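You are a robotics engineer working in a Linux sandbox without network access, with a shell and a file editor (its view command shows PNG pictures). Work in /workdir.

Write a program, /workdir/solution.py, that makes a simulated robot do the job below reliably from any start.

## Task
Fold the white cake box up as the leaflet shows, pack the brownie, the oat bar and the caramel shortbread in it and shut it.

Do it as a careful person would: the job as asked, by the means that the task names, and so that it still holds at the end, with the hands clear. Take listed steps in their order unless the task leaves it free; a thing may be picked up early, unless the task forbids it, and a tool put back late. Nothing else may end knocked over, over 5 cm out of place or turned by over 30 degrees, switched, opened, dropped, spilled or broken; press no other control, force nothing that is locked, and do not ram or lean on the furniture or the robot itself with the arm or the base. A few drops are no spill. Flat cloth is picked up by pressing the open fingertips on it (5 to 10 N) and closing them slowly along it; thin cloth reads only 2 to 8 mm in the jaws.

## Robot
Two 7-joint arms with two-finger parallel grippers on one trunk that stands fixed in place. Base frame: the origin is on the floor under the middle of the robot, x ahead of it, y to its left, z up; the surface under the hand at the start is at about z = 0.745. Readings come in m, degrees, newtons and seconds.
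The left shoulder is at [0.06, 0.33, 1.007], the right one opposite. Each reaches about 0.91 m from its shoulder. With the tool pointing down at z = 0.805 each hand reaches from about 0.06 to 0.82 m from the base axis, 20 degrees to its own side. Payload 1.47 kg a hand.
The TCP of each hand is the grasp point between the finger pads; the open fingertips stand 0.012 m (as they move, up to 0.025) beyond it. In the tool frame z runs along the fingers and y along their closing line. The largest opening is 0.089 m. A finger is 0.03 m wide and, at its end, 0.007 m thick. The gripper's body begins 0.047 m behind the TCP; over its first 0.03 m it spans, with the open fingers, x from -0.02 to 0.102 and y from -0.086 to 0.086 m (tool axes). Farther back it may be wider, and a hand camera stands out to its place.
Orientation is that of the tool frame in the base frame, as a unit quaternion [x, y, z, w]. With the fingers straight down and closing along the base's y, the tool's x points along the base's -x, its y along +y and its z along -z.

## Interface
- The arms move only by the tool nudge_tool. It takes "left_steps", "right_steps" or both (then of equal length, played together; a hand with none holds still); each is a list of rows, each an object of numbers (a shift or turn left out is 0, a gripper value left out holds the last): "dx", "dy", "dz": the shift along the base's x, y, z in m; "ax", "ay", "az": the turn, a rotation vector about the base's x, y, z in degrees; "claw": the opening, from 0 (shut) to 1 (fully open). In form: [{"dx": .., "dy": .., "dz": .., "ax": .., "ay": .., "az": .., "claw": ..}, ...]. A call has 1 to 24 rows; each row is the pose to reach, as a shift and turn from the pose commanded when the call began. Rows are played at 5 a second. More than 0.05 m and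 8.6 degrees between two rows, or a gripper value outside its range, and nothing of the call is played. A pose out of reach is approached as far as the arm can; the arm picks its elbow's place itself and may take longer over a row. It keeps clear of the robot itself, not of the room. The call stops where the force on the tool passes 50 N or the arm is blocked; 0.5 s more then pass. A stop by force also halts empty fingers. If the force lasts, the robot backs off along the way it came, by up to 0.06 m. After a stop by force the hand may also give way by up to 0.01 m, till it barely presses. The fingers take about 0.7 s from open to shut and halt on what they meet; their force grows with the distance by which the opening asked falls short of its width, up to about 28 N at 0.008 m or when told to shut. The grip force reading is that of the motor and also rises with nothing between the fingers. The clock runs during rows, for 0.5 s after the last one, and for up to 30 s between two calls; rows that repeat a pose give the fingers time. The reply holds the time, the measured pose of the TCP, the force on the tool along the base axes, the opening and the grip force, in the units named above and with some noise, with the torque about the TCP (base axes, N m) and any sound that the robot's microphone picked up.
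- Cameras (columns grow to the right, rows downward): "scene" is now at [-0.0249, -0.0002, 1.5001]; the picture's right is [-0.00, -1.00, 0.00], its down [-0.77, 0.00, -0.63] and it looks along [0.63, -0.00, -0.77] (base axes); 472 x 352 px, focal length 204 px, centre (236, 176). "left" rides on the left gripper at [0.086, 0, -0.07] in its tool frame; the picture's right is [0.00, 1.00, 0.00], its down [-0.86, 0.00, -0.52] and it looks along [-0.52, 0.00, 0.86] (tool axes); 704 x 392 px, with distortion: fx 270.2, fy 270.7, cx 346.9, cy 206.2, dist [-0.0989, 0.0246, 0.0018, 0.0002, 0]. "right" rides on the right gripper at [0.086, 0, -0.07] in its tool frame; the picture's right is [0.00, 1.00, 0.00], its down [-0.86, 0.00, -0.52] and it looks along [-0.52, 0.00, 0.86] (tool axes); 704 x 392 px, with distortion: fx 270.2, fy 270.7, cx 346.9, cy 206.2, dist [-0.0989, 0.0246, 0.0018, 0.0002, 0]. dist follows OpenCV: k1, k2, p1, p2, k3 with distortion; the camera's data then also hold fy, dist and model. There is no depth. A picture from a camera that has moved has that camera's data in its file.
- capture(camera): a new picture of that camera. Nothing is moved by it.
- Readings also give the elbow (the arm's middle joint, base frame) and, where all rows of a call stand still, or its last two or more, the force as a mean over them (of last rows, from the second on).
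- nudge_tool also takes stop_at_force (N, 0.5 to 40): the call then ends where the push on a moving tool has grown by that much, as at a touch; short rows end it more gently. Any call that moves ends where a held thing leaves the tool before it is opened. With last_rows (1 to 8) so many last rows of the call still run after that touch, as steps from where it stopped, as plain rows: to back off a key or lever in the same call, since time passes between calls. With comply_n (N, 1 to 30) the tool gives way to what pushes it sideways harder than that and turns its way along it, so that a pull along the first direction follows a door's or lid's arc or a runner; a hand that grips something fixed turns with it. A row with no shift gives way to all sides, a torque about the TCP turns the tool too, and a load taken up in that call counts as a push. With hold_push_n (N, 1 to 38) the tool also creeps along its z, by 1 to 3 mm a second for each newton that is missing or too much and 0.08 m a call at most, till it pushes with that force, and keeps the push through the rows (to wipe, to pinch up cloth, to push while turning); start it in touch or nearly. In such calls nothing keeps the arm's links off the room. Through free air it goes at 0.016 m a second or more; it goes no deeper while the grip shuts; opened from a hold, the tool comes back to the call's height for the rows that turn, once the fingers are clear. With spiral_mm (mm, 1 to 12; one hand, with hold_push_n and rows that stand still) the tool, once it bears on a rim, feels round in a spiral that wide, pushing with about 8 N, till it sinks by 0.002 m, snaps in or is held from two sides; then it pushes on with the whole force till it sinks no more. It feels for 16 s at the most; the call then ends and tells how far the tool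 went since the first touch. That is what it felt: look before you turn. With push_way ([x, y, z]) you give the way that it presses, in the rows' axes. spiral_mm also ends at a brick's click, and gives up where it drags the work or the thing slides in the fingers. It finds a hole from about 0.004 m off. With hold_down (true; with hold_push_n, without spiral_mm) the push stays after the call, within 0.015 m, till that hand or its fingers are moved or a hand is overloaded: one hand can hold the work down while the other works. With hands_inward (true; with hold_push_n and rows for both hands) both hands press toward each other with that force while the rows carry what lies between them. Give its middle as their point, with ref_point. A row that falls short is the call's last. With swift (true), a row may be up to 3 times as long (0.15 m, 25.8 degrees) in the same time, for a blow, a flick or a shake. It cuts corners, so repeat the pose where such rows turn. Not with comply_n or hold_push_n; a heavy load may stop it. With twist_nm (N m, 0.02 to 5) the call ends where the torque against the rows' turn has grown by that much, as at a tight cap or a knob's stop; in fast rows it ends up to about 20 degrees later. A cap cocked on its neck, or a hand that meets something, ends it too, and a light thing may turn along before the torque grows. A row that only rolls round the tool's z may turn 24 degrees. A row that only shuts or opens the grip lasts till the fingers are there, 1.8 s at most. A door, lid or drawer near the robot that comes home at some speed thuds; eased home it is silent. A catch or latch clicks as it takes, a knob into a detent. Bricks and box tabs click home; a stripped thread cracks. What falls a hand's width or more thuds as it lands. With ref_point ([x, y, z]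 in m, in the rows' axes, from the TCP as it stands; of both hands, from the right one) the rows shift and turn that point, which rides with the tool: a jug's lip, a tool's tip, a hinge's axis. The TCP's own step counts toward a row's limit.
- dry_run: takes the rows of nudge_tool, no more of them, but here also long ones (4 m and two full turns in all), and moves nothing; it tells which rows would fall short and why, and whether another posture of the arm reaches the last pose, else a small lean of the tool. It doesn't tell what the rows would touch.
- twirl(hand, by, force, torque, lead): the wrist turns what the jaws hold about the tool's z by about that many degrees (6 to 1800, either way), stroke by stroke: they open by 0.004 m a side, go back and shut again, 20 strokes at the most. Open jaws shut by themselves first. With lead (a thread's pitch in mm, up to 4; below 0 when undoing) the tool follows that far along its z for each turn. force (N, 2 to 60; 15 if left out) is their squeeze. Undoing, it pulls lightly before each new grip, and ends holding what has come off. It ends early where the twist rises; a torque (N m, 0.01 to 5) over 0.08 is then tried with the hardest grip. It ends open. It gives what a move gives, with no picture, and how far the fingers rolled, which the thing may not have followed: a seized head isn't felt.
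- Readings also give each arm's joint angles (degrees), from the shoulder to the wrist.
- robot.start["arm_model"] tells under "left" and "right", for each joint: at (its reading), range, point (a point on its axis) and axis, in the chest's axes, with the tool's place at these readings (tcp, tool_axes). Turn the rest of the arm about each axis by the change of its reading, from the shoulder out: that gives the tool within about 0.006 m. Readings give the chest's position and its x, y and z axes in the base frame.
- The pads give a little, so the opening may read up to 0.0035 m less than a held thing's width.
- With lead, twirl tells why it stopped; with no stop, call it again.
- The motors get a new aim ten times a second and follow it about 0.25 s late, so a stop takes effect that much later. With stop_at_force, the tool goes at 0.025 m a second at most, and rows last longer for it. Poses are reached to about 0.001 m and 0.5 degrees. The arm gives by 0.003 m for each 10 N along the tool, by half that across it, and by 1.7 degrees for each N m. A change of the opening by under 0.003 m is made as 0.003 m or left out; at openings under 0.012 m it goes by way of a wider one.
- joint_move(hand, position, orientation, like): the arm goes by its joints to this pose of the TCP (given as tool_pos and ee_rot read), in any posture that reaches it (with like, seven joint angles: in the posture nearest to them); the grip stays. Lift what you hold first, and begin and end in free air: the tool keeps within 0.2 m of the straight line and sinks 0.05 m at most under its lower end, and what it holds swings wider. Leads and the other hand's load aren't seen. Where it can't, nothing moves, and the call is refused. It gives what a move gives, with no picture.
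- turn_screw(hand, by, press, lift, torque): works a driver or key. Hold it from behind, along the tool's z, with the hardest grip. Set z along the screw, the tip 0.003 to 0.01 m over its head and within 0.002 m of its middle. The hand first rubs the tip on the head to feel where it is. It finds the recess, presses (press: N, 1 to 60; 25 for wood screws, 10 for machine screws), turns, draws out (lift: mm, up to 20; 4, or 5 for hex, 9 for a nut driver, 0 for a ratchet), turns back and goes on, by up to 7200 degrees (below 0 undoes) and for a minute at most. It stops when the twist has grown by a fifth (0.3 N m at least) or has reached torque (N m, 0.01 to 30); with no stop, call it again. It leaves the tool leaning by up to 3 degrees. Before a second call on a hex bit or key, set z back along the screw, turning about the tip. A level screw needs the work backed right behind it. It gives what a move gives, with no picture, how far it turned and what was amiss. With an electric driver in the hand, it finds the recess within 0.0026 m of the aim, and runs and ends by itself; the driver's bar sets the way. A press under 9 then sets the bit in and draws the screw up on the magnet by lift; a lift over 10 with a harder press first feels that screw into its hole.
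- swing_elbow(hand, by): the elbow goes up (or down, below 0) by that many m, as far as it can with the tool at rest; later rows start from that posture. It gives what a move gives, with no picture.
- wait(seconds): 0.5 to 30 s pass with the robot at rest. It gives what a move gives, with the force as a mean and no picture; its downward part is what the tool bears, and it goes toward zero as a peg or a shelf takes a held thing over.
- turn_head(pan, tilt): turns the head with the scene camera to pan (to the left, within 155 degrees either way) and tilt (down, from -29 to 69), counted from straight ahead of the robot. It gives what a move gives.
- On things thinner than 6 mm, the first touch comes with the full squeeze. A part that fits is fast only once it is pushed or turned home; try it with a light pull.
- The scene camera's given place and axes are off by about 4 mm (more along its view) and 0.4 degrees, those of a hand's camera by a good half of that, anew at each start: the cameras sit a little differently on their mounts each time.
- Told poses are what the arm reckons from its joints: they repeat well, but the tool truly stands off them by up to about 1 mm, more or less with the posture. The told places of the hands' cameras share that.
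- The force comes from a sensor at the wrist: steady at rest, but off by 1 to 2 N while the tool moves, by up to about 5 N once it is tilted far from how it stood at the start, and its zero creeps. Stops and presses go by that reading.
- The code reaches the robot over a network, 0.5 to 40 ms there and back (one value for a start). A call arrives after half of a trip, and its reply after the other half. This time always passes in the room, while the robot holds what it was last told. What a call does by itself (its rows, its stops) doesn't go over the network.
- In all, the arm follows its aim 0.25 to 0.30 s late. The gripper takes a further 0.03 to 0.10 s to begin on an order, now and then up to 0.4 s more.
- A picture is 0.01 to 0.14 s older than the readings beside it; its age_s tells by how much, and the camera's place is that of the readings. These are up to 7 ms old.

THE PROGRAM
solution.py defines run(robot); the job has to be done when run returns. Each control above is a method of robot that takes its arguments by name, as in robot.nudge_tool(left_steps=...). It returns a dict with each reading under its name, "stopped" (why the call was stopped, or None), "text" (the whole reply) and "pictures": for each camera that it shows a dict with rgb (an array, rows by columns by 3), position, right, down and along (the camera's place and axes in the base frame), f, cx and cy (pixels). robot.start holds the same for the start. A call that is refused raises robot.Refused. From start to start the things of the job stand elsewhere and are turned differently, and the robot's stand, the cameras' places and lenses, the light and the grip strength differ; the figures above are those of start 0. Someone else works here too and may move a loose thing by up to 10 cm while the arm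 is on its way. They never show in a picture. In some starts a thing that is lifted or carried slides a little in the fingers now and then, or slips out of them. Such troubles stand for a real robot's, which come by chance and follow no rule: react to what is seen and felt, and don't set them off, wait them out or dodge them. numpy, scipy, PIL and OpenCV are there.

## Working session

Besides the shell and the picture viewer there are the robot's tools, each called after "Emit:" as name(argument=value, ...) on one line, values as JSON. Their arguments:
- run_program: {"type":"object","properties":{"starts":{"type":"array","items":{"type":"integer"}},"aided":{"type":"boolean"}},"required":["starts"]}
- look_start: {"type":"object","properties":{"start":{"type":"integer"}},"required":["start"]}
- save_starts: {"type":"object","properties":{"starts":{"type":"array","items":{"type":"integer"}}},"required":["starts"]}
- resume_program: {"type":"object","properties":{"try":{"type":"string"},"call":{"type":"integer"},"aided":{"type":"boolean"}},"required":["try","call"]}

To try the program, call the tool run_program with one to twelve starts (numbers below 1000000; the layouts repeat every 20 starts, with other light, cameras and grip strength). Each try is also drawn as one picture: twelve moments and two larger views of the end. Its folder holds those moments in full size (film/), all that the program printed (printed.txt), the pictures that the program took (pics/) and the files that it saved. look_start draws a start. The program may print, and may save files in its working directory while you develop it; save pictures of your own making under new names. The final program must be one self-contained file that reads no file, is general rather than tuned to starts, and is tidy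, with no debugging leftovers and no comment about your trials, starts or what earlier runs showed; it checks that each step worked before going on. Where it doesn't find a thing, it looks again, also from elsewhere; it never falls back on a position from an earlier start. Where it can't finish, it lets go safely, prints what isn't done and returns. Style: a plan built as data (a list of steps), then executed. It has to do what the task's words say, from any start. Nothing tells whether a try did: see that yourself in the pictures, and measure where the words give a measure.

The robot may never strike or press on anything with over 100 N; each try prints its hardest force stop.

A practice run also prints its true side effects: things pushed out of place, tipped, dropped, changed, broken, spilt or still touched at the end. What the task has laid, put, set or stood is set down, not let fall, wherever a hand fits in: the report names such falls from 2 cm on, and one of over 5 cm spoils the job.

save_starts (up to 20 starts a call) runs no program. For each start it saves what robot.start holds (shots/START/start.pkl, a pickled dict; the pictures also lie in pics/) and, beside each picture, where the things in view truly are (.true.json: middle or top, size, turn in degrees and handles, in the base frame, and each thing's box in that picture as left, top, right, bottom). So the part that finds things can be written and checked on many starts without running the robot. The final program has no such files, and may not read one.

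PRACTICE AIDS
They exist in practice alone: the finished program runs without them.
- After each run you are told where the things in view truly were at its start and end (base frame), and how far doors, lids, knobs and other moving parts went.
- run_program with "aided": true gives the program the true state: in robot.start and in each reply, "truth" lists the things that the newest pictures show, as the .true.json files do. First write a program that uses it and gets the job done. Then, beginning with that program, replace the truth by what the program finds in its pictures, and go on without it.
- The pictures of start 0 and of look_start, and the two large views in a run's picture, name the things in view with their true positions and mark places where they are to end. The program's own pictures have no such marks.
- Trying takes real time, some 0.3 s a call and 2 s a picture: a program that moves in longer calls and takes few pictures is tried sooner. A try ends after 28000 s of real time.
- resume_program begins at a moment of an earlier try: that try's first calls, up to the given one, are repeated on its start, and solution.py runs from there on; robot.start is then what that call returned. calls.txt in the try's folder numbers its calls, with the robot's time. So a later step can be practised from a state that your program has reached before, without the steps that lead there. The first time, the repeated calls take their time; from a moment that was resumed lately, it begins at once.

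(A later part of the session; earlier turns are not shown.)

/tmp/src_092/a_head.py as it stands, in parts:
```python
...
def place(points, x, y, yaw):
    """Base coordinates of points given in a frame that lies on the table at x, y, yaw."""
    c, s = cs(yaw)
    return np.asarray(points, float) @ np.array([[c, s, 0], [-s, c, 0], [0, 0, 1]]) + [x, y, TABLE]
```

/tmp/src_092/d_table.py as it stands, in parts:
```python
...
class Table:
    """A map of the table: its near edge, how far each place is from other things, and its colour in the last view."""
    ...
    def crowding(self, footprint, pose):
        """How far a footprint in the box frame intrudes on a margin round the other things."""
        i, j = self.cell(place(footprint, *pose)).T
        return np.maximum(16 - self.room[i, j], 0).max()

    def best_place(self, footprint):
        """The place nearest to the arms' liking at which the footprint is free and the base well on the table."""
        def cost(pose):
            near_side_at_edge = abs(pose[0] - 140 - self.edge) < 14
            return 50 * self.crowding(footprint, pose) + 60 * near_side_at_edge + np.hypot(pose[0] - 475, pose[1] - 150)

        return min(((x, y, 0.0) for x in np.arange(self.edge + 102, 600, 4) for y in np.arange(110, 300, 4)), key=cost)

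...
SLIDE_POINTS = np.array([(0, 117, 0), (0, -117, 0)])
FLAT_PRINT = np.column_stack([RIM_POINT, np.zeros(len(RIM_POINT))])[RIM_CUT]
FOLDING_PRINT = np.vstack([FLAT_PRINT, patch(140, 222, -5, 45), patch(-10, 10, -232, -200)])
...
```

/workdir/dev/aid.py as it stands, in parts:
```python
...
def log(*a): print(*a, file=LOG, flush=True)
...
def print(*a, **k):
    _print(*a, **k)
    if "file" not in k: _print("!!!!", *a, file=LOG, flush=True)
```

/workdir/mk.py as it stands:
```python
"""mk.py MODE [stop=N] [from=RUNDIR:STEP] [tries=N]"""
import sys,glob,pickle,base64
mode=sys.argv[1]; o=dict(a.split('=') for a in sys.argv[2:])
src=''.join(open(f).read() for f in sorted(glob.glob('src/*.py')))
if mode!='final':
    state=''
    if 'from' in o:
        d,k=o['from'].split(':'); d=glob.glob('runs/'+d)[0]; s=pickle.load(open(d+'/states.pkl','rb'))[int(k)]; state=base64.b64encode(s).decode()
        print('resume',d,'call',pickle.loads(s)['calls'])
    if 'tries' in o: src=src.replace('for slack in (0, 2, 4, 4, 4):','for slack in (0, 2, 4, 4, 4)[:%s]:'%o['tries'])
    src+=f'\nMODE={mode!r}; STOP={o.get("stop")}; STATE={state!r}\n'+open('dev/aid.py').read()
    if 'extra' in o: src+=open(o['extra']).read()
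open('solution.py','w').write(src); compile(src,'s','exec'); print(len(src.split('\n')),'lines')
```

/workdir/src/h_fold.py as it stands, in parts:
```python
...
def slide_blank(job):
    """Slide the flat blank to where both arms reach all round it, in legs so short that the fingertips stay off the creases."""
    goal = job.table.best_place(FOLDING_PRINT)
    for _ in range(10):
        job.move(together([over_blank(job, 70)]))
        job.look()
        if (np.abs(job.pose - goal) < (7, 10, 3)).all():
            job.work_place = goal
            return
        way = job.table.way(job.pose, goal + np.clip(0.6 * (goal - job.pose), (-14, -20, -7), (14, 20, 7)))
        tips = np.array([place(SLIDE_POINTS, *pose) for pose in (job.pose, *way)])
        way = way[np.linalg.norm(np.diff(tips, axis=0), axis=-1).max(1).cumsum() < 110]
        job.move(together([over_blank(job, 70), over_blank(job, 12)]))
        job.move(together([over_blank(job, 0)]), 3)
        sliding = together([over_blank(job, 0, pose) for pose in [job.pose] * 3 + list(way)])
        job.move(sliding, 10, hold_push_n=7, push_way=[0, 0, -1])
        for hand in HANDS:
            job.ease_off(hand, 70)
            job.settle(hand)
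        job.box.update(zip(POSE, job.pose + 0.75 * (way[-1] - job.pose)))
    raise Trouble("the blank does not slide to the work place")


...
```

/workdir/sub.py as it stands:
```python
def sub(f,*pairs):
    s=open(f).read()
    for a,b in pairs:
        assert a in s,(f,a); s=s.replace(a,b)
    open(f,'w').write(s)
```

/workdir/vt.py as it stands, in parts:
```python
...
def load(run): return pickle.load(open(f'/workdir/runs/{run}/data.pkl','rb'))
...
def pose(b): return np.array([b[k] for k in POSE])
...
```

Emit:
run_program(starts=[410,690,428,416,427,420], aided=true)

```text
start 410: the program ran to its end; ended at 806 s after 648 calls; force stops 0; side effects: none; picture: runs/094_start410/film.png
truly, at the start (base frame, m): white cake box middle [0.496, -0.081, 0.746], turned 4.0 degrees; brownie middle [0.831, -0.34, 0.765], turned 86.0 degrees; white cake box inside top [0.495, -0.079, 0.748], turned 4.0 degrees; oat bar middle [0.742, -0.327, 0.764], turned 79.0 degrees; caramel shortbread middle [0.653, -0.314, 0.764], turned 84.0 degrees; white cake box inner wall middle [0.507, -0.255, 0.746], turned to 0.0 degrees (shut 90.0, open 0.0); white cake box wall top middle [0.506, -0.227, 0.746], turned to -0.0 degrees (shut 90.0, open 0.0); white cake box back wall middle [0.488, 0.036, 0.746], turned to -0.0 degrees (shut 90.0, open 0.0); white cake box front wall middle [0.504, -0.198, 0.746], turned to -0.0 degrees (shut 90.0, open 0.0); white cake box right back ear middle [0.599, 0.043, 0.746], turned to 0.0 degrees (shut 90.0, open 0.0); white cake box left front ear middle [0.392, -0.206, 0.746], turned to -0.0 degrees (shut 90.0, open 0.0); white cake box right side middle [0.607, -0.073, 0.746], turned to 0.0 degrees (shut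 90.0, open 0.0); white cake box left back ear middle [0.376, 0.028, 0.746], turned to 0.0 degrees (shut 90.0, open 0.0); white cake box left side middle [0.384, -0.089, 0.746], turned to 0.0 degrees (shut 90.0, open 0.0); white cake box lid middle [0.48, 0.148, 0.746], turned to 0.0 degrees (shut 90.0, open 0.0); white cake box right lid wing middle [0.581, 0.158, 0.746], turned to 0.0 degrees (shut 90.0, open 0.0)
truly, at the end (base frame, m): white cake box middle [0.502, -0.082, 0.747], turned 3.0 degrees; white cake box inside top [0.502, -0.08, 0.748], turned 3.0 degrees; white cake box front wall middle [0.509, -0.199, 0.747], turned to -0.2 degrees (shut 90.0, open 0.0); white cake box back wall middle [0.495, 0.035, 0.746], turned to 0.0 degrees (shut 90.0, open 0.0); white cake box wall top middle [0.511, -0.228, 0.747], turned to 0.9 degrees (shut 90.0, open 0.0); white cake box inner wall middle [0.513, -0.256, 0.747], turned to -0.0 degrees (shut 90.0, open 0.0); white cake box lid middle [0.489, 0.147, 0.746], turned to 0.0 degrees (shut 90.0, open 0.0); white cake box left back ear middle [0.384, 0.028, 0.747], turned to 0.3 degrees (shut 90.0, open 0.0); white cake box left front ear middle [0.397, -0.206, 0.747], turned to 0.1 degrees (shut 90.0, open 0.0); white cake box right front ear middle [0.621, -0.193, 0.747], turned to 0.0 degrees (shut 90.0, open 0.0); white cake box right back ear middle [0.607, 0.041, 0.747], turned to 0.4 degrees (shut 90.0, open 0.0); white cake box left lid wing middle [0.387, 0.144, 0.747], turned to 0.7 degrees (shut 90.0, open 0.0); white cake box right lid wing middle [0.591, 0.156, 0.747], turned to 0.8 degrees (shut 90.0, open 0.0); white cake box left side middle [0.39, -0.088, 0.747], turned to 0.2 degrees (shut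 90.0, open 0.0); white cake box right side middle [0.614, -0.075, 0.747], turned to 0.3 degrees (shut 90.0, open 0.0); white cake box lid flap middle [0.483, 0.254, 0.746], turned to 0.0 degrees (shut 90.0, open 0.0)
truly, parts that move: white cake box inner wall turns from 90 (shut) to 0 (open) degrees: 0 at the start, 0 to 0 on the way, -0 at the end; white cake box wall top turns from 90 (shut) to 0 (open) degrees: -0 at the start, -0 to 1.2 on the way, 0.9 at the end; white cake box back wall turns from 90 (shut) to 0 (open) degrees: -0 at the start, -0.1 to 0.1 on the way, 0 at the end; white cake box front wall turns from 90 (shut) to 0 (open) degrees: -0 at the start, -0.2 to -0 on the way, -0.2 at the end; white cake box right back ear turns from 90 (shut) to 0 (open) degrees: 0 at the start, 0 to 0.4 on the way, 0.4 at the end; white cake box left front ear turns from 90 (shut) to 0 (open) degrees: -0 at the start, -0 to 0.1 on the way, 0.1 at the end; white cake box right side turns from 90 (shut) to 0 (open) degrees: 0 at the start, 0 to 0.3 on the way, 0.3 at the end; white cake box left back ear turns from 90 (shut) to 0 (open) degrees: 0 at the start, 0 to 0.3 on the way, 0.3 at the end
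slide the blank to the work place: injected
slide the blank to the work place: injected
{'legs': 50, 'fail': 0, 'inject': False, 'most': 4}

start 690: the program ran to its end; ended at 896 s after 718 calls; force stops 0; side effects: none; picture: runs/094_start690/film.png
truly, at the start (base frame, m): white cake box middle [0.496, -0.081, 0.746], turned 4.0 degrees; brownie middle [0.831, -0.34, 0.765], turned 86.0 degrees; white cake box inside top [0.495, -0.079, 0.748], turned 4.0 degrees; oat bar middle [0.742, -0.327, 0.764], turned 79.0 degrees; caramel shortbread middle [0.653, -0.314, 0.764], turned 84.0 degrees; white cake box back wall middle [0.488, 0.036, 0.746], turned to -0.0 degrees (shut 90.0, open 0.0); white cake box lid middle [0.48, 0.148, 0.746], turned to 0.0 degrees (shut 90.0, open 0.0); white cake box right lid wing middle [0.581, 0.158, 0.746], turned to 0.0 degrees (shut 90.0, open 0.0); white cake box right back ear middle [0.599, 0.043, 0.746], turned to 0.0 degrees (shut 90.0, open 0.0); white cake box left lid wing middle [0.378, 0.144, 0.746], turned to 0.0 degrees (shut 90.0, open 0.0); white cake box left back ear middle [0.376, 0.028, 0.746], turned to 0.0 degrees (shut 90.0, open 0.0); white cake box lid flap middle [0.473, 0.255, 0.746], turned to 0.0 degrees (shut 90.0, open 0.0); white cake box inner wall middle [0.507, -0.255, 0.746], turned to 0.0 degrees (shut 90.0, open 0.0); white cake box right side middle [0.607, -0.073, 0.746], turned to 0.0 degrees (shut 90.0, open 0.0); white cake box wall top middle [0.506, -0.227, 0.746], turned to -0.0 degrees (shut 90.0, open 0.0); white cake box front wall middle [0.504, -0.198, 0.746], turned to -0.0 degrees (shut 90.0, open 0.0)
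truly, at the end (base frame, m): white cake box middle [0.5, -0.082, 0.747], turned 3.0 degrees; white cake box inside top [0.5, -0.08, 0.748], turned 3.0 degrees; white cake box front wall middle [0.506, -0.199, 0.747], turned to -0.2 degrees (shut 90.0, open 0.0); white cake box back wall middle [0.494, 0.035, 0.746], turned to 0.0 degrees (shut 90.0, open 0.0); white cake box wall top middle [0.508, -0.228, 0.747], turned to 0.4 degrees (shut 90.0, open 0.0); white cake box inner wall middle [0.509, -0.256, 0.747], turned to -0.0 degrees (shut 90.0, open 0.0); white cake box lid middle [0.488, 0.147, 0.746], turned to -0.0 degrees (shut 90.0, open 0.0); white cake box left back ear middle [0.382, 0.029, 0.747], turned to 0.2 degrees (shut 90.0, open 0.0); white cake box left front ear middle [0.394, -0.205, 0.747], turned to 0.0 degrees (shut 90.0, open 0.0); white cake box right front ear middle [0.618, -0.193, 0.747], turned to 0.0 degrees (shut 90.0, open 0.0); white cake box right back ear middle [0.605, 0.041, 0.747], turned to 0.3 degrees (shut 90.0, open 0.0); white cake box left lid wing middle [0.386, 0.145, 0.747], turned to 0.7 degrees (shut 90.0, open 0.0); white cake box right lid wing middle [0.589, 0.156, 0.747], turned to 0.5 degrees (shut 90.0, open 0.0); white cake box left side middle [0.388, -0.088, 0.747], turned to 0.3 degrees (shut 90.0, open 0.0); white cake box right side middle [0.612, -0.076, 0.747], turned to 0.3 degrees (shut 90.0, open 0.0); white cake box lid flap middle [0.482, 0.254, 0.746], turned to 0.0 degrees (shut 90.0, open 0.0)
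truly, parts that move: white cake box back wall turns from 90 (shut) to 0 (open) degrees: -0 at the start, -0 to 0.1 on the way, 0 at the end; white cake box lid turns from 90 (shut) to 0 (open) degrees: 0 at the start, 0 to 0 on the way, -0 at the end; white cake box right lid wing turns from 90 (shut) to 0 (open) degrees: 0 at the start, 0 to 0.6 on the way, 0.5 at the end; white cake box right back ear turns from 90 (shut) to 0 (open) degrees: 0 at the start, 0 to 0.4 on the way, 0.3 at the end; white cake box left lid wing turns from 90 (shut) to 0 (open) degrees: 0 at the start, 0 to 0.8 on the way, 0.7 at the end; white cake box left back ear turns from 90 (shut) to 0 (open) degrees: 0 at the start, 0 to 0.3 on the way, 0.2 at the end; white cake box lid flap turns from 90 (shut) to 0 (open) degrees: 0 at the start, 0 to 0 on the way, 0 at the end; white cake box inner wall turns from 90 (shut) to 0 (open) degrees: 0 at the start, 0 to 0 on the way, -0 at the end
slide the blank to the work place: injected
slide the blank to the work place: injected
{'legs': 57, 'fail': 0, 'inject': False, 'most': 9}

start 428: the program ran to its end; ended at 2059 s after 1544 calls; force stops 0; side effects: none; picture: runs/094_start428/film.png
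truly, at the start (base frame, m): white cake box middle [0.456, 0.067, 0.746], turned 45.0 degrees; brownie middle [0.434, -0.2, 0.765], turned -140.0 degrees; white cake box inside top [0.455, 0.068, 0.748], turned 45.0 degrees; oat bar middle [0.487, -0.273, 0.764], turned -147.0 degrees; caramel shortbread middle [0.54, -0.345, 0.764], turned -142.0 degrees; serving slate middle [0.487, -0.273, 0.749], turned -144.0 degrees; white cake box back wall middle [0.374, 0.15, 0.746], turned to -0.0 degrees (shut 90.0, open 0.0); white cake box right side middle [0.536, 0.146, 0.746], turned to -0.0 degrees (shut 90.0, open 0.0); white cake box right back ear middle [0.454, 0.229, 0.746], turned to 0.0 degrees (shut 90.0, open 0.0); white cake box left front ear middle [0.459, -0.095, 0.746], turned to -0.0 degrees (shut 90.0, open 0.0); white cake box left side middle [0.377, -0.012, 0.746], turned to 0.0 degrees (shut 90.0, open 0.0); white cake box front wall middle [0.539, -0.017, 0.746], turned to -0.0 degrees (shut 90.0, open 0.0); white cake box left back ear middle [0.295, 0.071, 0.746], turned to 0.0 degrees (shut 90.0, open 0.0); white cake box inner wall middle [0.579, -0.057, 0.746], turned to 0.0 degrees (shut 90.0, open 0.0); white cake box right front ear middle [0.619, 0.062, 0.746], turned to -0.0 degrees (shut 90.0, open 0.0); white cake box wall top middle [0.559, -0.037, 0.746], turned to -0.0 degrees (shut 90.0, open 0.0)
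truly, at the end (base frame, m): white cake box middle [0.463, 0.064, 0.747], turned 44.0 degrees; brownie middle [0.434, -0.2, 0.765], turned -140.0 degrees; white cake box inside top [0.461, 0.065, 0.748], turned 44.0 degrees; oat bar middle [0.487, -0.273, 0.764], turned -147.0 degrees; caramel shortbread middle [0.54, -0.345, 0.764], turned -142.0 degrees; white cake box back wall middle [0.382, 0.149, 0.747], turned to -0.0 degrees (shut 90.0, open 0.0); white cake box front wall middle [0.544, -0.021, 0.747], turned to -0.0 degrees (shut 90.0, open 0.0); white cake box wall top middle [0.563, -0.042, 0.747], turned to 1.1 degrees (shut 90.0, open 0.0); white cake box inner wall middle [0.583, -0.062, 0.747], turned to -0.1 degrees (shut 90.0, open 0.0); white cake box lid middle [0.304, 0.23, 0.746], turned to 0.0 degrees (shut 90.0, open 0.0); white cake box left back ear middle [0.301, 0.071, 0.747], turned to 0.2 degrees (shut 90.0, open 0.0); white cake box left front ear middle [0.463, -0.098, 0.747], turned to 0.1 degrees (shut 90.0, open 0.0); white cake box right front ear middle [0.625, 0.057, 0.747], turned to 0.3 degrees (shut 90.0, open 0.0); white cake box right back ear middle [0.463, 0.226, 0.747], turned to 0.5 degrees (shut 90.0, open 0.0); white cake box left lid wing middle [0.228, 0.162, 0.747], turned to 0.7 degrees (shut 90.0, open 0.0); white cake box right lid wing middle [0.376, 0.303, 0.747], turned to 0.9 degrees (shut 90.0, open 0.0)
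truly, parts that move: white cake box back wall turns from 90 (shut) to 0 (open) degrees: -0 at the start, -0.1 to -0 on the way, -0 at the end; white cake box right side turns from 90 (shut) to 0 (open) degrees: -0 at the start, -0 to 0.2 on the way, 0.2 at the end; white cake box right back ear turns from 90 (shut) to 0 (open) degrees: 0 at the start, 0 to 0.5 on the way, 0.5 at the end; white cake box left front ear turns from 90 (shut) to 0 (open) degrees: -0 at the start, -0 to 0.1 on the way, 0.1 at the end; white cake box left side turns from 90 (shut) to 0 (open) degrees: 0 at the start, 0 to 0.3 on the way, 0.2 at the end; white cake box front wall turns from 90 (shut) to 0 (open) degrees: -0 at the start, -0.1 to -0 on the way, -0 at the end; white cake box left back ear turns from 90 (shut) to 0 (open) degrees: 0 at the start, 0 to 0.2 on the way, 0.2 at the end; white cake box inner wall turns from 90 (shut) to 0 (open) degrees: 0 at the start, -0.1 to 0 on the way, -0.1 at the end
slide the blank to the work place: injected
slide the blank to the work place: injected
slide the blank to the work place: the blank does not slide to the work place
slide the blank to the work place: the blank does not slide to the work place
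slide the blank to the work place: the blank does not slide to the work place
slide the blank to the work place: the blank does not slide to the work place
slide the blank to the work place: the blank does not slide to the work place
slide the blank to the work place: the blank does not slide to the work place
slide the blank to the work place: the blank does not slide to the work place
{'legs': 129, 'fail': 1, 'inject': False, 'most': 41}

start 416: the program ran to its end; ended at 569 s after 455 calls; force stops 0; side effects: none; picture: runs/094_start416/film.png
truly, at the start (base frame, m): white cake box middle [0.509, 0.02, 0.746], turned 9.0 degrees; brownie middle [0.789, -0.193, 0.765], turned 158.0 degrees; white cake box inside top [0.509, 0.022, 0.748], turned 9.0 degrees; oat bar middle [0.749, -0.273, 0.764], turned 151.0 degrees; caramel shortbread middle [0.709, -0.354, 0.764], turned 156.0 degrees; white cake box back wall middle [0.49, 0.136, 0.746], turned to -0.0 degrees (shut 90.0, open 0.0); white cake box left back ear middle [0.379, 0.117, 0.746], turned to 0.0 degrees (shut 90.0, open 0.0); white cake box left side middle [0.398, 0.002, 0.746], turned to -0.0 degrees (shut 90.0, open 0.0); white cake box right back ear middle [0.6, 0.154, 0.746], turned to 0.0 degrees (shut 90.0, open 0.0); white cake box lid middle [0.471, 0.247, 0.746], turned to 0.0 degrees (shut 90.0, open 0.0); white cake box right side middle [0.62, 0.039, 0.746], turned to 0.0 degrees (shut 90.0, open 0.0); white cake box left lid wing middle [0.37, 0.233, 0.746], turned to 0.0 degrees (shut 90.0, open 0.0); white cake box front wall middle [0.528, -0.095, 0.746], turned to -0.0 degrees (shut 90.0, open 0.0); white cake box left front ear middle [0.418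, -0.114, 0.746], turned to -0.0 degrees (shut 90.0, open 0.0); white cake box right lid wing middle [0.571, 0.267, 0.746], turned to 0.0 degrees (shut 90.0, open 0.0); white cake box wall top middle [0.533, -0.124, 0.746], turned to -0.0 degrees (shut 90.0, open 0.0)
truly, at the end (base frame, m): white cake box middle [0.518, 0.015, 0.747], turned 9.0 degrees; white cake box inside top [0.517, 0.017, 0.748], turned 9.0 degrees; oat bar middle [0.749, -0.273, 0.764], turned 151.0 degrees; caramel shortbread middle [0.709, -0.354, 0.764], turned 156.0 degrees; white cake box back wall middle [0.499, 0.131, 0.746], turned to 0.0 degrees (shut 90.0, open 0.0); white cake box front wall middle [0.537, -0.1, 0.747], turned to -0.0 degrees (shut 90.0, open 0.0); white cake box wall top middle [0.541, -0.129, 0.747], turned to 0.5 degrees (shut 90.0, open 0.0); white cake box inner wall middle [0.546, -0.157, 0.747], turned to -0.0 degrees (shut 90.0, open 0.0); white cake box lid middle [0.481, 0.242, 0.746], turned to 0.0 degrees (shut 90.0, open 0.0); white cake box left back ear middle [0.388, 0.113, 0.747], turned to 0.2 degrees (shut 90.0, open 0.0); white cake box left front ear middle [0.426, -0.119, 0.747], turned to 0.0 degrees (shut 90.0, open 0.0); white cake box right back ear middle [0.609, 0.149, 0.747], turned to 0.4 degrees (shut 90.0, open 0.0); white cake box right front ear middle [0.647, -0.082, 0.747], turned to 0.0 degrees (shut 90.0, open 0.0); white cake box left lid wing middle [0.379, 0.229, 0.747], turned to 0.4 degrees (shut 90.0, open 0.0); white cake box right lid wing middle [0.581, 0.261, 0.747], turned to 0.8 degrees (shut 90.0, open 0.0); white cake box left side middle [0.407, -0.003, 0.747], turned to 0.3 degrees (shut 90.0, open 0.0)
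truly, parts that move: white cake box back wall turns from 90 (shut) to 0 (open) degrees: -0 at the start, -0 to 0.1 on the way, 0 at the end; white cake box left back ear turns from 90 (shut) to 0 (open) degrees: 0 at the start, 0 to 0.2 on the way, 0.2 at the end; white cake box left side turns from 90 (shut) to 0 (open) degrees: -0 at the start, -0 to 0.4 on the way, 0.3 at the end; white cake box right back ear turns from 90 (shut) to 0 (open) degrees: 0 at the start, 0 to 0.4 on the way, 0.4 at the end; white cake box lid turns from 90 (shut) to 0 (open) degrees: 0 at the start, 0 to 0 on the way, 0 at the end; white cake box right side turns from 90 (shut) to 0 (open) degrees: 0 at the start, 0 to 0.2 on the way, 0.2 at the end; white cake box left lid wing turns from 90 (shut) to 0 (open) degrees: 0 at the start, 0 to 0.5 on the way, 0.4 at the end; white cake box front wall turns from 90 (shut) to 0 (open) degrees: -0 at the start, -0.2 to -0 on the way, -0 at the end
slide the blank to the work place: injected
slide the blank to the work place: injected
{'legs': 32, 'fail': 0, 'inject': False, 'most': 2}

start 427: the program ran to its end; ended at 447 s after 386 calls; force stops 0; side effects: none; picture: runs/094_start427/film.png
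truly, at the start (base frame, m): white cake box middle [0.448, 0.197, 0.746], turned -15.0 degrees; brownie middle [0.566, -0.061, 0.765], turned -164.0 degrees; white cake box inside top [0.448, 0.198, 0.748], turned -15.0 degrees; oat bar middle [0.585, -0.149, 0.764], turned -171.0 degrees; caramel shortbread middle [0.604, -0.237, 0.764], turned -166.0 degrees; serving slate middle [0.585, -0.149, 0.749], turned -168.0 degrees; white cake box inner wall middle [0.402, 0.028, 0.746], turned to 0.0 degrees (shut 90.0, open 0.0); white cake box right side middle [0.556, 0.167, 0.746], turned to 0.0 degrees (shut 90.0, open 0.0); white cake box front wall middle [0.417, 0.084, 0.746], turned to -0.0 degrees (shut 90.0, open 0.0); white cake box wall top middle [0.409, 0.056, 0.746], turned to -0.0 degrees (shut 90.0, open 0.0); white cake box left side middle [0.34, 0.226, 0.746], turned to 0.0 degrees (shut 90.0, open 0.0); white cake box back wall middle [0.479, 0.31, 0.746], turned to -0.0 degrees (shut 90.0, open 0.0); white cake box right front ear middle [0.525, 0.054, 0.746], turned to -0.0 degrees (shut 90.0, open 0.0); white cake box right back ear middle [0.587, 0.279, 0.746], turned to 0.0 degrees (shut 90.0, open 0.0); white cake box left front ear middle [0.309, 0.113, 0.746], turned to -0.0 degrees (shut 90.0, open 0.0); white cake box left back ear middle [0.371, 0.339, 0.746], turned to 0.0 degrees (shut 90.0, open 0.0)
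truly, at the end (base frame, m): white cake box middle [0.449, 0.201, 0.747], turned -15.0 degrees; brownie middle [0.566, -0.061, 0.765], turned -164.0 degrees; white cake box inside top [0.449, 0.203, 0.748], turned -15.0 degrees; oat bar middle [0.585, -0.149, 0.764], turned -171.0 degrees; caramel shortbread middle [0.604, -0.237, 0.764], turned -166.0 degrees; white cake box back wall middle [0.478, 0.314, 0.746], turned to 0.0 degrees (shut 90.0, open 0.0); white cake box front wall middle [0.419, 0.087, 0.747], turned to -0.0 degrees (shut 90.0, open 0.0); white cake box wall top middle [0.411, 0.06, 0.747], turned to 1.2 degrees (shut 90.0, open 0.0); white cake box inner wall middle [0.404, 0.032, 0.747], turned to -0.0 degrees (shut 90.0, open 0.0); white cake box right back ear middle [0.587, 0.285, 0.747], turned to 0.1 degrees (shut 90.0, open 0.0); white cake box right front ear middle [0.527, 0.059, 0.747], turned to 0.0 degrees (shut 90.0, open 0.0); white cake box lid middle [0.507, 0.423, 0.746], turned to 0.0 degrees (shut 90.0, open 0.0); white cake box left front ear middle [0.31, 0.116, 0.747], turned to 0.0 degrees (shut 90.0, open 0.0); white cake box left back ear middle [0.37, 0.342, 0.747], turned to 0.1 degrees (shut 90.0, open 0.0); white cake box right lid wing middle [0.606, 0.4, 0.747], turned to 0.3 degrees (shut 90.0, open 0.0); white cake box right side middle [0.557, 0.172, 0.747], turned to 0.1 degrees (shut 90.0, open 0.0)
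truly, parts that move: white cake box inner wall turns from 90 (shut) to 0 (open) degrees: 0 at the start, 0 to 0 on the way, -0 at the end; white cake box right side turns from 90 (shut) to 0 (open) degrees: 0 at the start, 0 to 0.1 on the way, 0.1 at the end; white cake box front wall turns from 90 (shut) to 0 (open) degrees: -0 at the start, -0.1 to -0 on the way, -0 at the end; white cake box wall top turns from 90 (shut) to 0 (open) degrees: -0 at the start, -0 to 1.3 on the way, 1.2 at the end; white cake box left side turns from 90 (shut) to 0 (open) degrees: 0 at the start, 0 to 0.1 on the way, 0.1 at the end; white cake box back wall turns from 90 (shut) to 0 (open) degrees: -0 at the start, -0 to -0 on the way, 0 at the end; white cake box right front ear turns from 90 (shut) to 0 (open) degrees: -0 at the start, -0 to -0 on the way, 0 at the end; white cake box right back ear turns from 90 (shut) to 0 (open) degrees: 0 at the start, 0 to 0.1 on the way, 0.1 at the end
slide the blank to the work place: injected
slide the blank to the work place: injected
{'legs': 26, 'fail': 0, 'inject': False, 'most': 4}

start 420: the program ran to its end; ended at 646 s after 521 calls; force stops 0; side effects: none; picture: runs/094_start420/film.png
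truly, at the start (base frame, m): white cake box middle [0.584, 0.096, 0.746], turned 20.0 degrees; brownie middle [0.57, -0.277, 0.765], turned -58.0 degrees; white cake box inside top [0.583, 0.098, 0.748], turned 20.0 degrees; oat bar middle [0.65, -0.235, 0.764], turned -65.0 degrees; caramel shortbread middle [0.73, -0.193, 0.764], turned -60.0 degrees; white cake box left side middle [0.478, 0.058, 0.746], turned to 0.0 degrees (shut 90.0, open 0.0); white cake box left back ear middle [0.439, 0.168, 0.746], turned to 0.0 degrees (shut 90.0, open 0.0); white cake box back wall middle [0.544, 0.206, 0.746], turned to -0.0 degrees (shut 90.0, open 0.0); white cake box left front ear middle [0.518, -0.053, 0.746], turned to -0.0 degrees (shut 90.0, open 0.0); white cake box left lid wing middle [0.409, 0.28, 0.746], turned to 0.0 degrees (shut 90.0, open 0.0); white cake box front wall middle [0.624, -0.014, 0.746], turned to -0.0 degrees (shut 90.0, open 0.0); serving slate middle [0.65, -0.235, 0.749], turned -62.0 degrees; white cake box wall top middle [0.633, -0.041, 0.746], turned to -0.0 degrees (shut 90.0, open 0.0); white cake box lid middle [0.506, 0.312, 0.746], turned to 0.0 degrees (shut 90.0, open 0.0); white cake box right side middle [0.689, 0.134, 0.746], turned to 0.0 degrees (shut 90.0, open 0.0); white cake box inner wall middle [0.643, -0.068, 0.746], turned to 0.0 degrees (shut 90.0, open 0.0)
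truly, at the end (base frame, m): white cake box middle [0.592, 0.085, 0.747], turned 21.0 degrees; brownie middle [0.57, -0.277, 0.765], turned -58.0 degrees; white cake box inside top [0.591, 0.087, 0.748], turned 21.0 degrees; oat bar middle [0.65, -0.235, 0.764], turned -65.0 degrees; caramel shortbread middle [0.73, -0.193, 0.764], turned -60.0 degrees; white cake box front wall middle [0.634, -0.024, 0.747], turned to -0.0 degrees (shut 90.0, open 0.0); white cake box back wall middle [0.55, 0.195, 0.746], turned to -0.0 degrees (shut 90.0, open 0.0); white cake box wall top middle [0.644, -0.051, 0.747], turned to 1.2 degrees (shut 90.0, open 0.0); white cake box inner wall middle [0.655, -0.077, 0.747], turned to -0.0 degrees (shut 90.0, open 0.0); white cake box lid middle [0.51, 0.299, 0.746], turned to 0.0 degrees (shut 90.0, open 0.0); white cake box left front ear middle [0.53, -0.064, 0.747], turned to 0.0 degrees (shut 90.0, open 0.0); white cake box left back ear middle [0.446, 0.154, 0.747], turned to 0.1 degrees (shut 90.0, open 0.0); white cake box right back ear middle [0.655, 0.235, 0.747], turned to 0.1 degrees (shut 90.0, open 0.0); white cake box right front ear middle [0.739, 0.016, 0.747], turned to 0.0 degrees (shut 90.0, open 0.0); white cake box left lid wing middle [0.413, 0.266, 0.747], turned to 0.6 degrees (shut 90.0, open 0.0); white cake box right lid wing middle [0.604, 0.339, 0.747], turned to 0.8 degrees (shut 90.0, open 0.0)
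truly, parts that move: white cake box left side turns from 90 (shut) to 0 (open) degrees: 0 at the start, 0 to 0.2 on the way, 0.2 at the end; white cake box left back ear turns from 90 (shut) to 0 (open) degrees: 0 at the start, 0 to 0.2 on the way, 0.1 at the end; white cake box back wall turns from 90 (shut) to 0 (open) degrees: -0 at the start, -0 to -0 on the way, -0 at the end; white cake box left front ear turns from 90 (shut) to 0 (open) degrees: -0 at the start, -0 to -0 on the way, 0 at the end; white cake box left lid wing turns from 90 (shut) to 0 (open) degrees: 0 at the start, 0 to 0.7 on the way, 0.6 at the end; white cake box front wall turns from 90 (shut) to 0 (open) degrees: -0 at the start, -0.1 to -0 on the way, -0 at the end; white cake box wall top turns from 90 (shut) to 0 (open) degrees: -0 at the start, -0 to 1.2 on the way, 1.2 at the end; white cake box lid turns from 90 (shut) to 0 (open) degrees: 0 at the start, 0 to 0 on the way, 0 at the end
slide the blank to the work place: injected
slide the blank to the work place: injected
{'legs': 38, 'fail': 0, 'inject': False, 'most': 3}
```

```bash
cd /workdir; python3 - <<'E'
import re
for r in ('428','690'):
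    t=open(f'runs/094_start{r}/log.txt').read().split('== trial')[1:]
    for i,s in enumerate(t):
        L=re.findall(r'look\s+\[([^\]]*)\]',s)
        if r=='428' or len(L)>6: print(r,i,len(L),' > '.join(','.join(str(round(float(x))) for x in l.split()) for l in L[:11]))
E
grep -h TIPS runs/094_*/log.txt | tr -d '[]' | awk '{if($3>m)m=$3; if($6<n)n=$6} END{print m,n}'
```

```text
428 0 4 456,67,45 > 427,120,23 > 407,156,5 > 408,150,1
428 1 8 408,150,1 > 437,107,19 > 460,132,24 > 461,132,31 > 461,132,36 > 461,123,40 > 457,83,44 > 456,64,46
428 2 4 455,65,46 > 432,120,27 > 410,154,8 > 410,150,2
428 3 41 410,150,2 > 435,176,7 > 447,177,14 > 457,120,28 > 462,143,32 > 462,108,39 > 464,131,40 > 453,150,41 > 460,104,42 > 448,181,42 > 462,105,42
428 4 4 462,99,44 > 435,135,23 > 418,152,8 > 416,150,2
428 5 12 416,150,2 > 440,180,8 > 455,144,21 > 460,111,33 > 463,108,38 > 464,133,40 > 452,154,41 > 460,80,45 > 462,94,44 > 450,174,44 > 461,87,45
428 6 4 459,71,45 > 430,122,23 > 408,157,5 > 409,149,0
428 7 9 409,149,0 > 424,154,9 > 444,128,22 > 478,138,27 > 467,109,35 > 463,107,39 > 460,98,42 > 460,117,43 > 459,72,43
428 8 4 458,72,43 > 429,123,22 > 409,155,5 > 408,150,1
428 9 7 408,150,1 > 438,106,19 > 463,107,29 > 464,108,36 > 462,100,41 > 463,119,42 > 460,72,45
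428 10 4 460,72,45 > 432,124,23 > 410,156,5 > 408,150,0
428 11 13 408,150,0 > 439,155,9 > 467,126,22 > 467,102,33 > 467,96,40 > 466,86,43 > 456,104,44 > 462,122,44 > 456,112,44 > 462,100,44 > 453,146,44
428 12 4 462,65,45 > 437,119,26 > 415,155,7 > 413,149,1
428 13 12 413,149,1 > 442,154,10 > 465,158,16 > 466,130,26 > 467,153,30 > 468,147,34 > 465,112,39 > 453,168,39 > 462,86,42 > 452,135,42 > 457,154,41
428 14 4 462,71,42 > 431,122,21 > 412,158,4 > 412,150,0
428 15 10 412,150,0 > 429,156,9 > 457,101,28 > 474,102,35 > 469,96,40 > 458,115,41 > 463,102,42 > 453,148,42 > 467,72,42 > 462,65,44
690 11 10 490,152,0 > 485,99,1 > 452,70,2 > 444,34,3 > 454,6,4 > 462,-37,5 > 473,-69,5 > 482,-76,6 > 505,-88,5 > 500,-83,5
141.3 -140.4
```

```bash
cd /workdir && python3 - <<'E'
from sub import sub
sub('src/h_fold.py',
('''    goal = job.table.best_place(FOLDING_PRINT)
    for _ in range(10):''','''    goal, way = job.table.best_place(FOLDING_PRINT), []
    for _ in range(10):'''),
('''        way = job.table.way(job.pose, goal + np.clip(0.6 * (goal - job.pose), (-14, -20, -7), (14, 20, 7)))
''','''        if not len(way):
            way = job.table.way(job.pose, goal + np.clip(0.6 * (goal - job.pose), (-14, -20, -7), (14, 20, 7)))
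'''),
('''        way = way[np.linalg.norm(np.diff(tips, axis=0), axis=-1).max(1).cumsum() < 110]
''','''        leg, way = np.split(way, [np.linalg.norm(np.diff(tips, axis=0), axis=-1).max(1).cumsum().searchsorted(100) + 1])
'''),
('[job.pose] * 3 + list(way)])','[job.pose] * 3 + list(leg)])'),
('0.75 * (way[-1] - job.pose)','0.75 * (leg[-1] - job.pose)'))
E
grep -A24 "^def slide_blank" src/h_fold.py
cat > t18.py <<'E'
from vt import *
seen=set()
for d in sorted(glob.glob('runs/091_*')+glob.glob('runs/088_*')+glob.glob('runs/082_*')):
    lay=int(d.split('start')[1])%20
    if lay in seen: continue
    seen.add(lay)
    s=pickle.loads(pickle.load(open(d+'/states.pkl','rb'))[1]); T=Table.__new__(Table); T.__dict__.update(s['table'])
    out=[]
    for gain in (0.65,0.78,0.92):
        p=pose(s['box']); goal,way=T.best_place(FOLDING_PRINT),[]; worst=0; far=0; c0=T.crowding(FLAT_PRINT,p)
        for n in range(10):
            if (np.abs(p-goal)<(7,10,3)).all(): break
            if not len(way): way=T.way(p,goal+np.clip(0.6*(goal-p),(-14,-20,-7),(14,20,7)))
            tips=np.array([place(SLIDE_POINTS,*q) for q in (p,*way)])
            leg,way=np.split(way,[np.linalg.norm(np.diff(tips,axis=0),axis=-1).max(1).cumsum().searchsorted(100)+1])
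            worst=max(worst,max(T.crowding(FLAT_PRINT,p+gain*(q-p)) for q in leg)); far=max(far,np.linalg.norm(tips[len(leg)]-tips[0],axis=-1).max())
            p=p+gain*(leg[-1]-p)
        out.append(f'{n} legs c{worst:.0f} d{far:.0f}')
    print(lay,f'c0={c0:.0f}',out)
E
python3 t18.py
```

```text
def slide_blank(job):
    """Slide the flat blank to where both arms reach all round it, in legs so short that the fingertips stay off the creases."""
    goal, way = job.table.best_place(FOLDING_PRINT), []
    for _ in range(10):
        job.move(together([over_blank(job, 70)]))
        job.look()
        if (np.abs(job.pose - goal) < (7, 10, 3)).all():
            job.work_place = goal
            return
        if not len(way):
            way = job.table.way(job.pose, goal + np.clip(0.6 * (goal - job.pose), (-14, -20, -7), (14, 20, 7)))
        tips = np.array([place(SLIDE_POINTS, *pose) for pose in (job.pose, *way)])
        leg, way = np.split(way, [np.linalg.norm(np.diff(tips, axis=0), axis=-1).max(1).cumsum().searchsorted(100) + 1])
        job.move(together([over_blank(job, 70), over_blank(job, 12)]))
        job.move(together([over_blank(job, 0)]), 3)
        sliding = together([over_blank(job, 0, pose) for pose in [job.pose] * 3 + list(leg)])
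        job.move(sliding, 10, hold_push_n=7, push_way=[0, 0, -1])
        for hand in HANDS:
            job.ease_off(hand, 70)
            job.settle(hand)
        job.box.update(zip(POSE, job.pose + 0.75 * (leg[-1] - job.pose)))
    raise Trouble("the blank does not slide to the work place")


def astray(job):
0 c0=0 ['3 legs c0 d112', '3 legs c0 d112', '3 legs c0 d112']
1 c0=2 ['3 legs c0 d96', '3 legs c0 d86', '3 legs c0 d79']
2 c0=0 ['1 legs c0 d60', '1 legs c0 d60', '2 legs c0 d60']
3 c0=0 ['2 legs c0 d106', '3 legs c0 d106', '3 legs c0 d106']
4 c0=0 ['3 legs c0 d100', '3 legs c0 d100', '4 legs c0 d100']
5 c0=0 ['1 legs c0 d62', '1 legs c0 d62', '2 legs c0 d62']
6 c0=0 ['3 legs c0 d101', '1 legs c0 d101', '3 legs c0 d101']
7 c0=0 ['3 legs c5 d89', '1 legs c0 d89', '5 legs c7 d89']
8 c0=3 ['3 legs c2 d115', '2 legs c2 d103', '3 legs c2 d96']
9 c0=0 ['1 legs c0 d102', '1 legs c0 d102', '2 legs c0 d102']
10 c0=0 ['4 legs c0 d115', '3 legs c0 d117', '4 legs c0 d115']
11 c0=0 ['5 legs c7 d96', '2 legs c5 d105', '3 legs c7 d102']
12 c0=5 ['2 legs c4 d99', '3 legs c4 d99', '3 legs c3 d99']
13 c0=0 ['1 legs c0 d99', '1 legs c0 d99', '2 legs c0 d99']
14 c0=0 ['1 legs c0 d35', '1 legs c0 d35', '2 legs c0 d35']
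15 c0=0 ['1 legs c0 d102', '1 legs c0 d102', '2 legs c0 d102']
16 c0=0 ['3 legs c0 d104', '3 legs c0 d104', '3 legs c0 d104']
17 c0=0 ['2 legs c0 d107', '3 legs c0 d107', '3 legs c0 d107']
18 c0=0 ['2 legs c0 d105', '1 legs c0 d105', '2 legs c0 d105']
19 c0=0 ['2 legs c0 d76', '1 legs c0 d76', '2 legs c0 d76']
```

```bash
cd /workdir && python3 mk.py final && cp solution.py /tmp/final_d.py && awk 'length>132' solution.py | wc -l && timeout 300 python3 mock.py 480 150 2>&1 | tail -3 | cut -c1-200; cmp solution.py /tmp/final_d.py
```

```text
1573 lines
0
    set caramel shortbread [510. 188. 748.  90.]
pack the caramel shortbread              t=1350 low=  73 stretch= 622 gap= 198
shut the lid                             t=1436 low=  29 stretch= 602 gap=  37
```

Emit:
run_program(starts=[800,801,803,804,807,808,810,811,812,816,817,830])

```text
start 800: the program ran to its end; ended at 787 s after 474 calls; force stops 0; side effects: none; picture: runs/095_start800/film.png
truly, at the start (base frame, m): white cake box middle [0.584, 0.096, 0.746], turned 20.0 degrees; brownie middle [0.57, -0.277, 0.765], turned -58.0 degrees; white cake box inside top [0.583, 0.098, 0.748], turned 20.0 degrees; oat bar middle [0.65, -0.235, 0.764], turned -65.0 degrees; caramel shortbread middle [0.73, -0.193, 0.764], turned -60.0 degrees; white cake box left side middle [0.478, 0.058, 0.746], turned to 0.0 degrees (shut 90.0, open 0.0); white cake box left back ear middle [0.439, 0.168, 0.746], turned to 0.0 degrees (shut 90.0, open 0.0); white cake box back wall middle [0.544, 0.206, 0.746], turned to -0.0 degrees (shut 90.0, open 0.0); white cake box left front ear middle [0.518, -0.053, 0.746], turned to -0.0 degrees (shut 90.0, open 0.0); white cake box front wall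 middle [0.624, -0.014, 0.746], turned to -0.0 degrees (shut 90.0, open 0.0); white cake box left lid wing middle [0.409, 0.28, 0.746], turned to 0.0 degrees (shut 90.0, open 0.0); white cake box wall top middle [0.633, -0.041, 0.746], turned to -0.0 degrees (shut 90.0, open 0.0); white cake box right side middle [0.689, 0.134, 0.746], turned to 0.0 degrees (shut 90.0, open 0.0); white cake box lid middle [0.506, 0.312, 0.746], turned to 0.0 degrees (shut 90.0, open 0.0); white cake box right back ear middle [0.649, 0.244, 0.746], turned to 0.0 degrees (shut 90.0, open 0.0); white cake box inner wall middle [0.643, -0.068, 0.746], turned to 0.0 degrees (shut 90.0, open 0.0)
truly, at the end (base frame, m): white cake box middle [0.487, 0.144, 0.746], turned 0.0 degrees; white cake box wall top middle [0.487, 0.056, 0.798], turned to 78.5 degrees (shut 90.0, open 0.0); white cake box back wall middle [0.487, 0.236, 0.772], turned to 90.0 degrees (shut 90.0, open 0.0); white cake box lid flap middle [0.487, 0.063, 0.776], turned to 89.9 degrees (shut 90.0, open 0.0); white cake box front wall middle [0.487, 0.052, 0.772], turned to 89.6 degrees (shut 90.0, open 0.0); white cake box inner wall middle [0.487, 0.059, 0.774], turned to 100.5 degrees (shut 90.0, open 0.0); white cake box right front ear middle [0.545, 0.056, 0.772], turned to 89.6 degrees (shut 90.0, open 0.0); white cake box right back ear middle [0.545, 0.233, 0.772], turned to 89.6 degrees (shut 90.0, open 0.0); white cake box lid middle [0.487, 0.149, 0.797], turned to 90.2 degrees (shut 90.0, open 0.0); white cake box left lid wing middle [0.406, 0.146, 0.777], turned to 92.6 degrees (shut 90.0, open 0.0); white cake box right lid wing middle [0.569, 0.146, 0.777], turned to 90.9 degrees (shut 90.0, open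 0.0); white cake box left side middle [0.4, 0.144, 0.772], turned to 89.2 degrees (shut 90.0, open 0.0); white cake box right side middle [0.574, 0.144, 0.772], turned to 89.2 degrees (shut 90.0, open 0.0); serving slate middle [0.65, -0.235, 0.749], turned -62.0 degrees; cake box leaflet middle [0.878, 0.213, 0.878], turned -77.0 degrees
truly, parts that move: white cake box left side turns from 90 (shut) to 0 (open) degrees: 0 at the start, -0.5 to 161.1 on the way, 89.2 at the end; white cake box left back ear turns from 90 (shut) to 0 (open) degrees: 0 at the start, -78.2 to 156.7 on the way, 90 at the end; white cake box back wall turns from 90 (shut) to 0 (open) degrees: -0 at the start, -0.4 to 90.5 on the way, 90 at the end; white cake box left front ear turns from 90 (shut) to 0 (open) degrees: -0 at the start, -78.2 to 156.8 on the way, 89.6 at the end; white cake box front wall turns from 90 (shut) to 0 (open) degrees: -0 at the start, -0.1 to 90.6 on the way, 89.6 at the end; white cake box left lid wing turns from 90 (shut) to 0 (open) degrees: 0 at the start, -0.5 to 172 on the way, 92.6 at the end; white cake box wall top turns from 90 (shut) to 0 (open) degrees: -0 at the start, -0 to 80.6 on the way, 78.5 at the end; white cake box right side turns from 90 (shut) to 0 (open) degrees: 0 at the start, 0 to 160.5 on the way, 89.2 at the end
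The cakes are packed and the box is shut.

start 801: the program ran to its end; ended at 774 s after 474 calls; force stops 0; side effects: none; picture: runs/095_start801/film.png
truly, at the start (base frame, m): white cake box middle [0.571, 0.164, 0.746], turned -14.0 degrees; brownie middle [0.643, -0.114, 0.765], turned 159.0 degrees; white cake box inside top [0.572, 0.166, 0.748], turned -14.0 degrees; oat bar middle [0.605, -0.196, 0.764], turned 152.0 degrees; caramel shortbread middle [0.567, -0.278, 0.764], turned 157.0 degrees; white cake box left side middle [0.463, 0.192, 0.746], turned to 0.0 degrees (shut 90.0, open 0.0); serving slate middle [0.605, -0.196, 0.749], turned 155.0 degrees; white cake box left front ear middle [0.434, 0.078, 0.746], turned to -0.0 degrees (shut 90.0, open 0.0); white cake box left back ear middle [0.492, 0.305, 0.746], turned to 0.0 degrees (shut 90.0, open 0.0); white cake box front wall middle [0.542, 0.051, 0.746], turned to -0.0 degrees (shut 90.0, open 0.0); white cake box back wall middle [0.601, 0.278, 0.746], turned to -0.0 degrees (shut 90.0, open 0.0); white cake box wall top middle [0.535, 0.023, 0.746], turned to -0.0 degrees (shut 90.0, open 0.0); white cake box inner wall middle [0.528, -0.005, 0.746], turned to 0.0 degrees (shut 90.0, open 0.0); white cake box left lid wing middle [0.531, 0.415, 0.746], turned to 0.0 degrees (shut 90.0, open 0.0); white cake box right side middle [0.68, 0.136, 0.746], turned to 0.0 degrees (shut 90.0, open 0.0); white cake box lid middle [0.628, 0.386, 0.746], turned to 0.0 degrees (shut 90.0, open 0.0)
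truly, at the end (base frame, m): white cake box middle [0.488, 0.145, 0.746], turned 2.0 degrees; white cake box wall top middle [0.491, 0.057, 0.798], turned to 77.5 degrees (shut 90.0, open 0.0); white cake box lid flap middle [0.491, 0.064, 0.777], turned to 90.3 degrees (shut 90.0, open 0.0); white cake box back wall middle [0.485, 0.237, 0.772], turned to 90.0 degrees (shut 90.0, open 0.0); white cake box front wall middle [0.491, 0.053, 0.772], turned to 89.6 degrees (shut 90.0, open 0.0); white cake box inner wall middle [0.491, 0.06, 0.774], turned to 101.5 degrees (shut 90.0, open 0.0); white cake box right front ear middle [0.549, 0.059, 0.772], turned to 89.6 degrees (shut 90.0, open 0.0); white cake box right back ear middle [0.543, 0.235, 0.772], turned to 89.6 degrees (shut 90.0, open 0.0); white cake box lid middle [0.488, 0.15, 0.798], turned to 89.8 degrees (shut 90.0, open 0.0); white cake box left lid wing middle [0.406, 0.144, 0.778], turned to 90.1 degrees (shut 90.0, open 0.0); white cake box right lid wing middle [0.57, 0.149, 0.778], turned to 90.8 degrees (shut 90.0, open 0.0); white cake box left side middle [0.401, 0.142, 0.772], turned to 89.2 degrees (shut 90.0, open 0.0); white cake box right side middle [0.575, 0.148, 0.772], turned to 89.2 degrees (shut 90.0, open 0.0); serving slate middle [0.605, -0.196, 0.749], turned 155.0 degrees; cake box leaflet middle [0.882, 0.111, 0.878], turned -88.0 degrees
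truly, parts that move: white cake box left side turns from 90 (shut) to 0 (open) degrees: 0 at the start, -0.5 to 161 on the way, 89.2 at the end; white cake box left front ear turns from 90 (shut) to 0 (open) degrees: -0 at the start, -77.6 to 157 on the way, 89.6 at the end; white cake box left back ear turns from 90 (shut) to 0 (open) degrees: 0 at the start, -77.5 to 156.9 on the way, 89.6 at the end; white cake box front wall turns from 90 (shut) to 0 (open) degrees: -0 at the start, -0.1 to 90.6 on the way, 89.6 at the end; white cake box back wall turns from 90 (shut) to 0 (open) degrees: -0 at the start, -0.8 to 90.5 on the way, 90 at the end; white cake box wall top turns from 90 (shut) to 0 (open) degrees: -0 at the start, -0 to 79.7 on the way, 77.5 at the end; white cake box inner wall turns from 90 (shut) to 0 (open) degrees: 0 at the start, 0 to 126.3 on the way, 101.5 at the end; white cake box left lid wing turns from 90 (shut) to 0 (open) degrees: 0 at the start, -0.2 to 172 on the way, 90.1 at the end
The cakes are packed and the box is shut.

start 803: the program ran to its end; ended at 820 s after 487 calls; force stops 0; side effects: none; picture: runs/095_start803/film.png
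truly, at the start (base frame, m): white cake box middle [0.443, 0.097, 0.746], turned 36.0 degrees; brownie middle [0.623, -0.229, 0.765], turned 77.0 degrees; white cake box inside top [0.442, 0.099, 0.748], turned 36.0 degrees; oat bar middle [0.537, -0.203, 0.764], turned 70.0 degrees; caramel shortbread middle [0.451, -0.177, 0.764], turned 75.0 degrees; white cake box back wall middle [0.374, 0.191, 0.746], turned to -0.0 degrees (shut 90.0, open 0.0); serving slate middle [0.537, -0.203, 0.749], turned 73.0 degrees; white cake box right back ear middle [0.464, 0.258, 0.746], turned to 0.0 degrees (shut 90.0, open 0.0); white cake box right side middle [0.533, 0.164, 0.746], turned to -0.0 degrees (shut 90.0, open 0.0); white cake box left front ear middle [0.423, -0.064, 0.746], turned to -0.0 degrees (shut 90.0, open 0.0); white cake box left back ear middle [0.284, 0.125, 0.746], turned to 0.0 degrees (shut 90.0, open 0.0); white cake box left side middle [0.353, 0.03, 0.746], turned to 0.0 degrees (shut 90.0, open 0.0); white cake box lid middle [0.307, 0.282, 0.746], turned to -0.0 degrees (shut 90.0, open 0.0); white cake box right lid wing middle [0.387, 0.345, 0.746], turned to 0.0 degrees (shut 90.0, open 0.0); white cake box front wall middle [0.513, 0.003, 0.746], turned to -0.0 degrees (shut 90.0, open 0.0); white cake box inner wall middle [0.547, -0.043, 0.746], turned to -0.0 degrees (shut 90.0, open 0.0)
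truly, at the end (base frame, m): white cake box middle [0.479, 0.143, 0.746], turned 0.0 degrees; white cake box wall top middle [0.479, 0.055, 0.798], turned to 80.1 degrees (shut 90.0, open 0.0); white cake box back wall middle [0.48, 0.235, 0.772], turned to 90.0 degrees (shut 90.0, open 0.0); white cake box lid flap middle [0.479, 0.062, 0.776], turned to 89.9 degrees (shut 90.0, open 0.0); white cake box front wall middle [0.479, 0.051, 0.772], turned to 89.5 degrees (shut 90.0, open 0.0); white cake box inner wall middle [0.479, 0.059, 0.774], turned to 99.0 degrees (shut 90.0, open 0.0); white cake box right front ear middle [0.536, 0.054, 0.772], turned to 89.6 degrees (shut 90.0, open 0.0); white cake box right back ear middle [0.538, 0.231, 0.772], turned to 89.6 degrees (shut 90.0, open 0.0); white cake box lid middle [0.479, 0.148, 0.797], turned to 90.3 degrees (shut 90.0, open 0.0); white cake box right lid wing middle [0.561, 0.144, 0.777], turned to 91.1 degrees (shut 90.0, open 0.0); white cake box left lid wing middle [0.397, 0.146, 0.777], turned to 90.2 degrees (shut 90.0, open 0.0); white cake box right side middle [0.566, 0.143, 0.772], turned to 89.2 degrees (shut 90.0, open 0.0); white cake box left side middle [0.393, 0.144, 0.772], turned to 89.2 degrees (shut 90.0, open 0.0); serving slate middle [0.537, -0.203, 0.749], turned 73.0 degrees; cake box leaflet middle [0.808, 0.145, 0.878], turned -93.0 degrees
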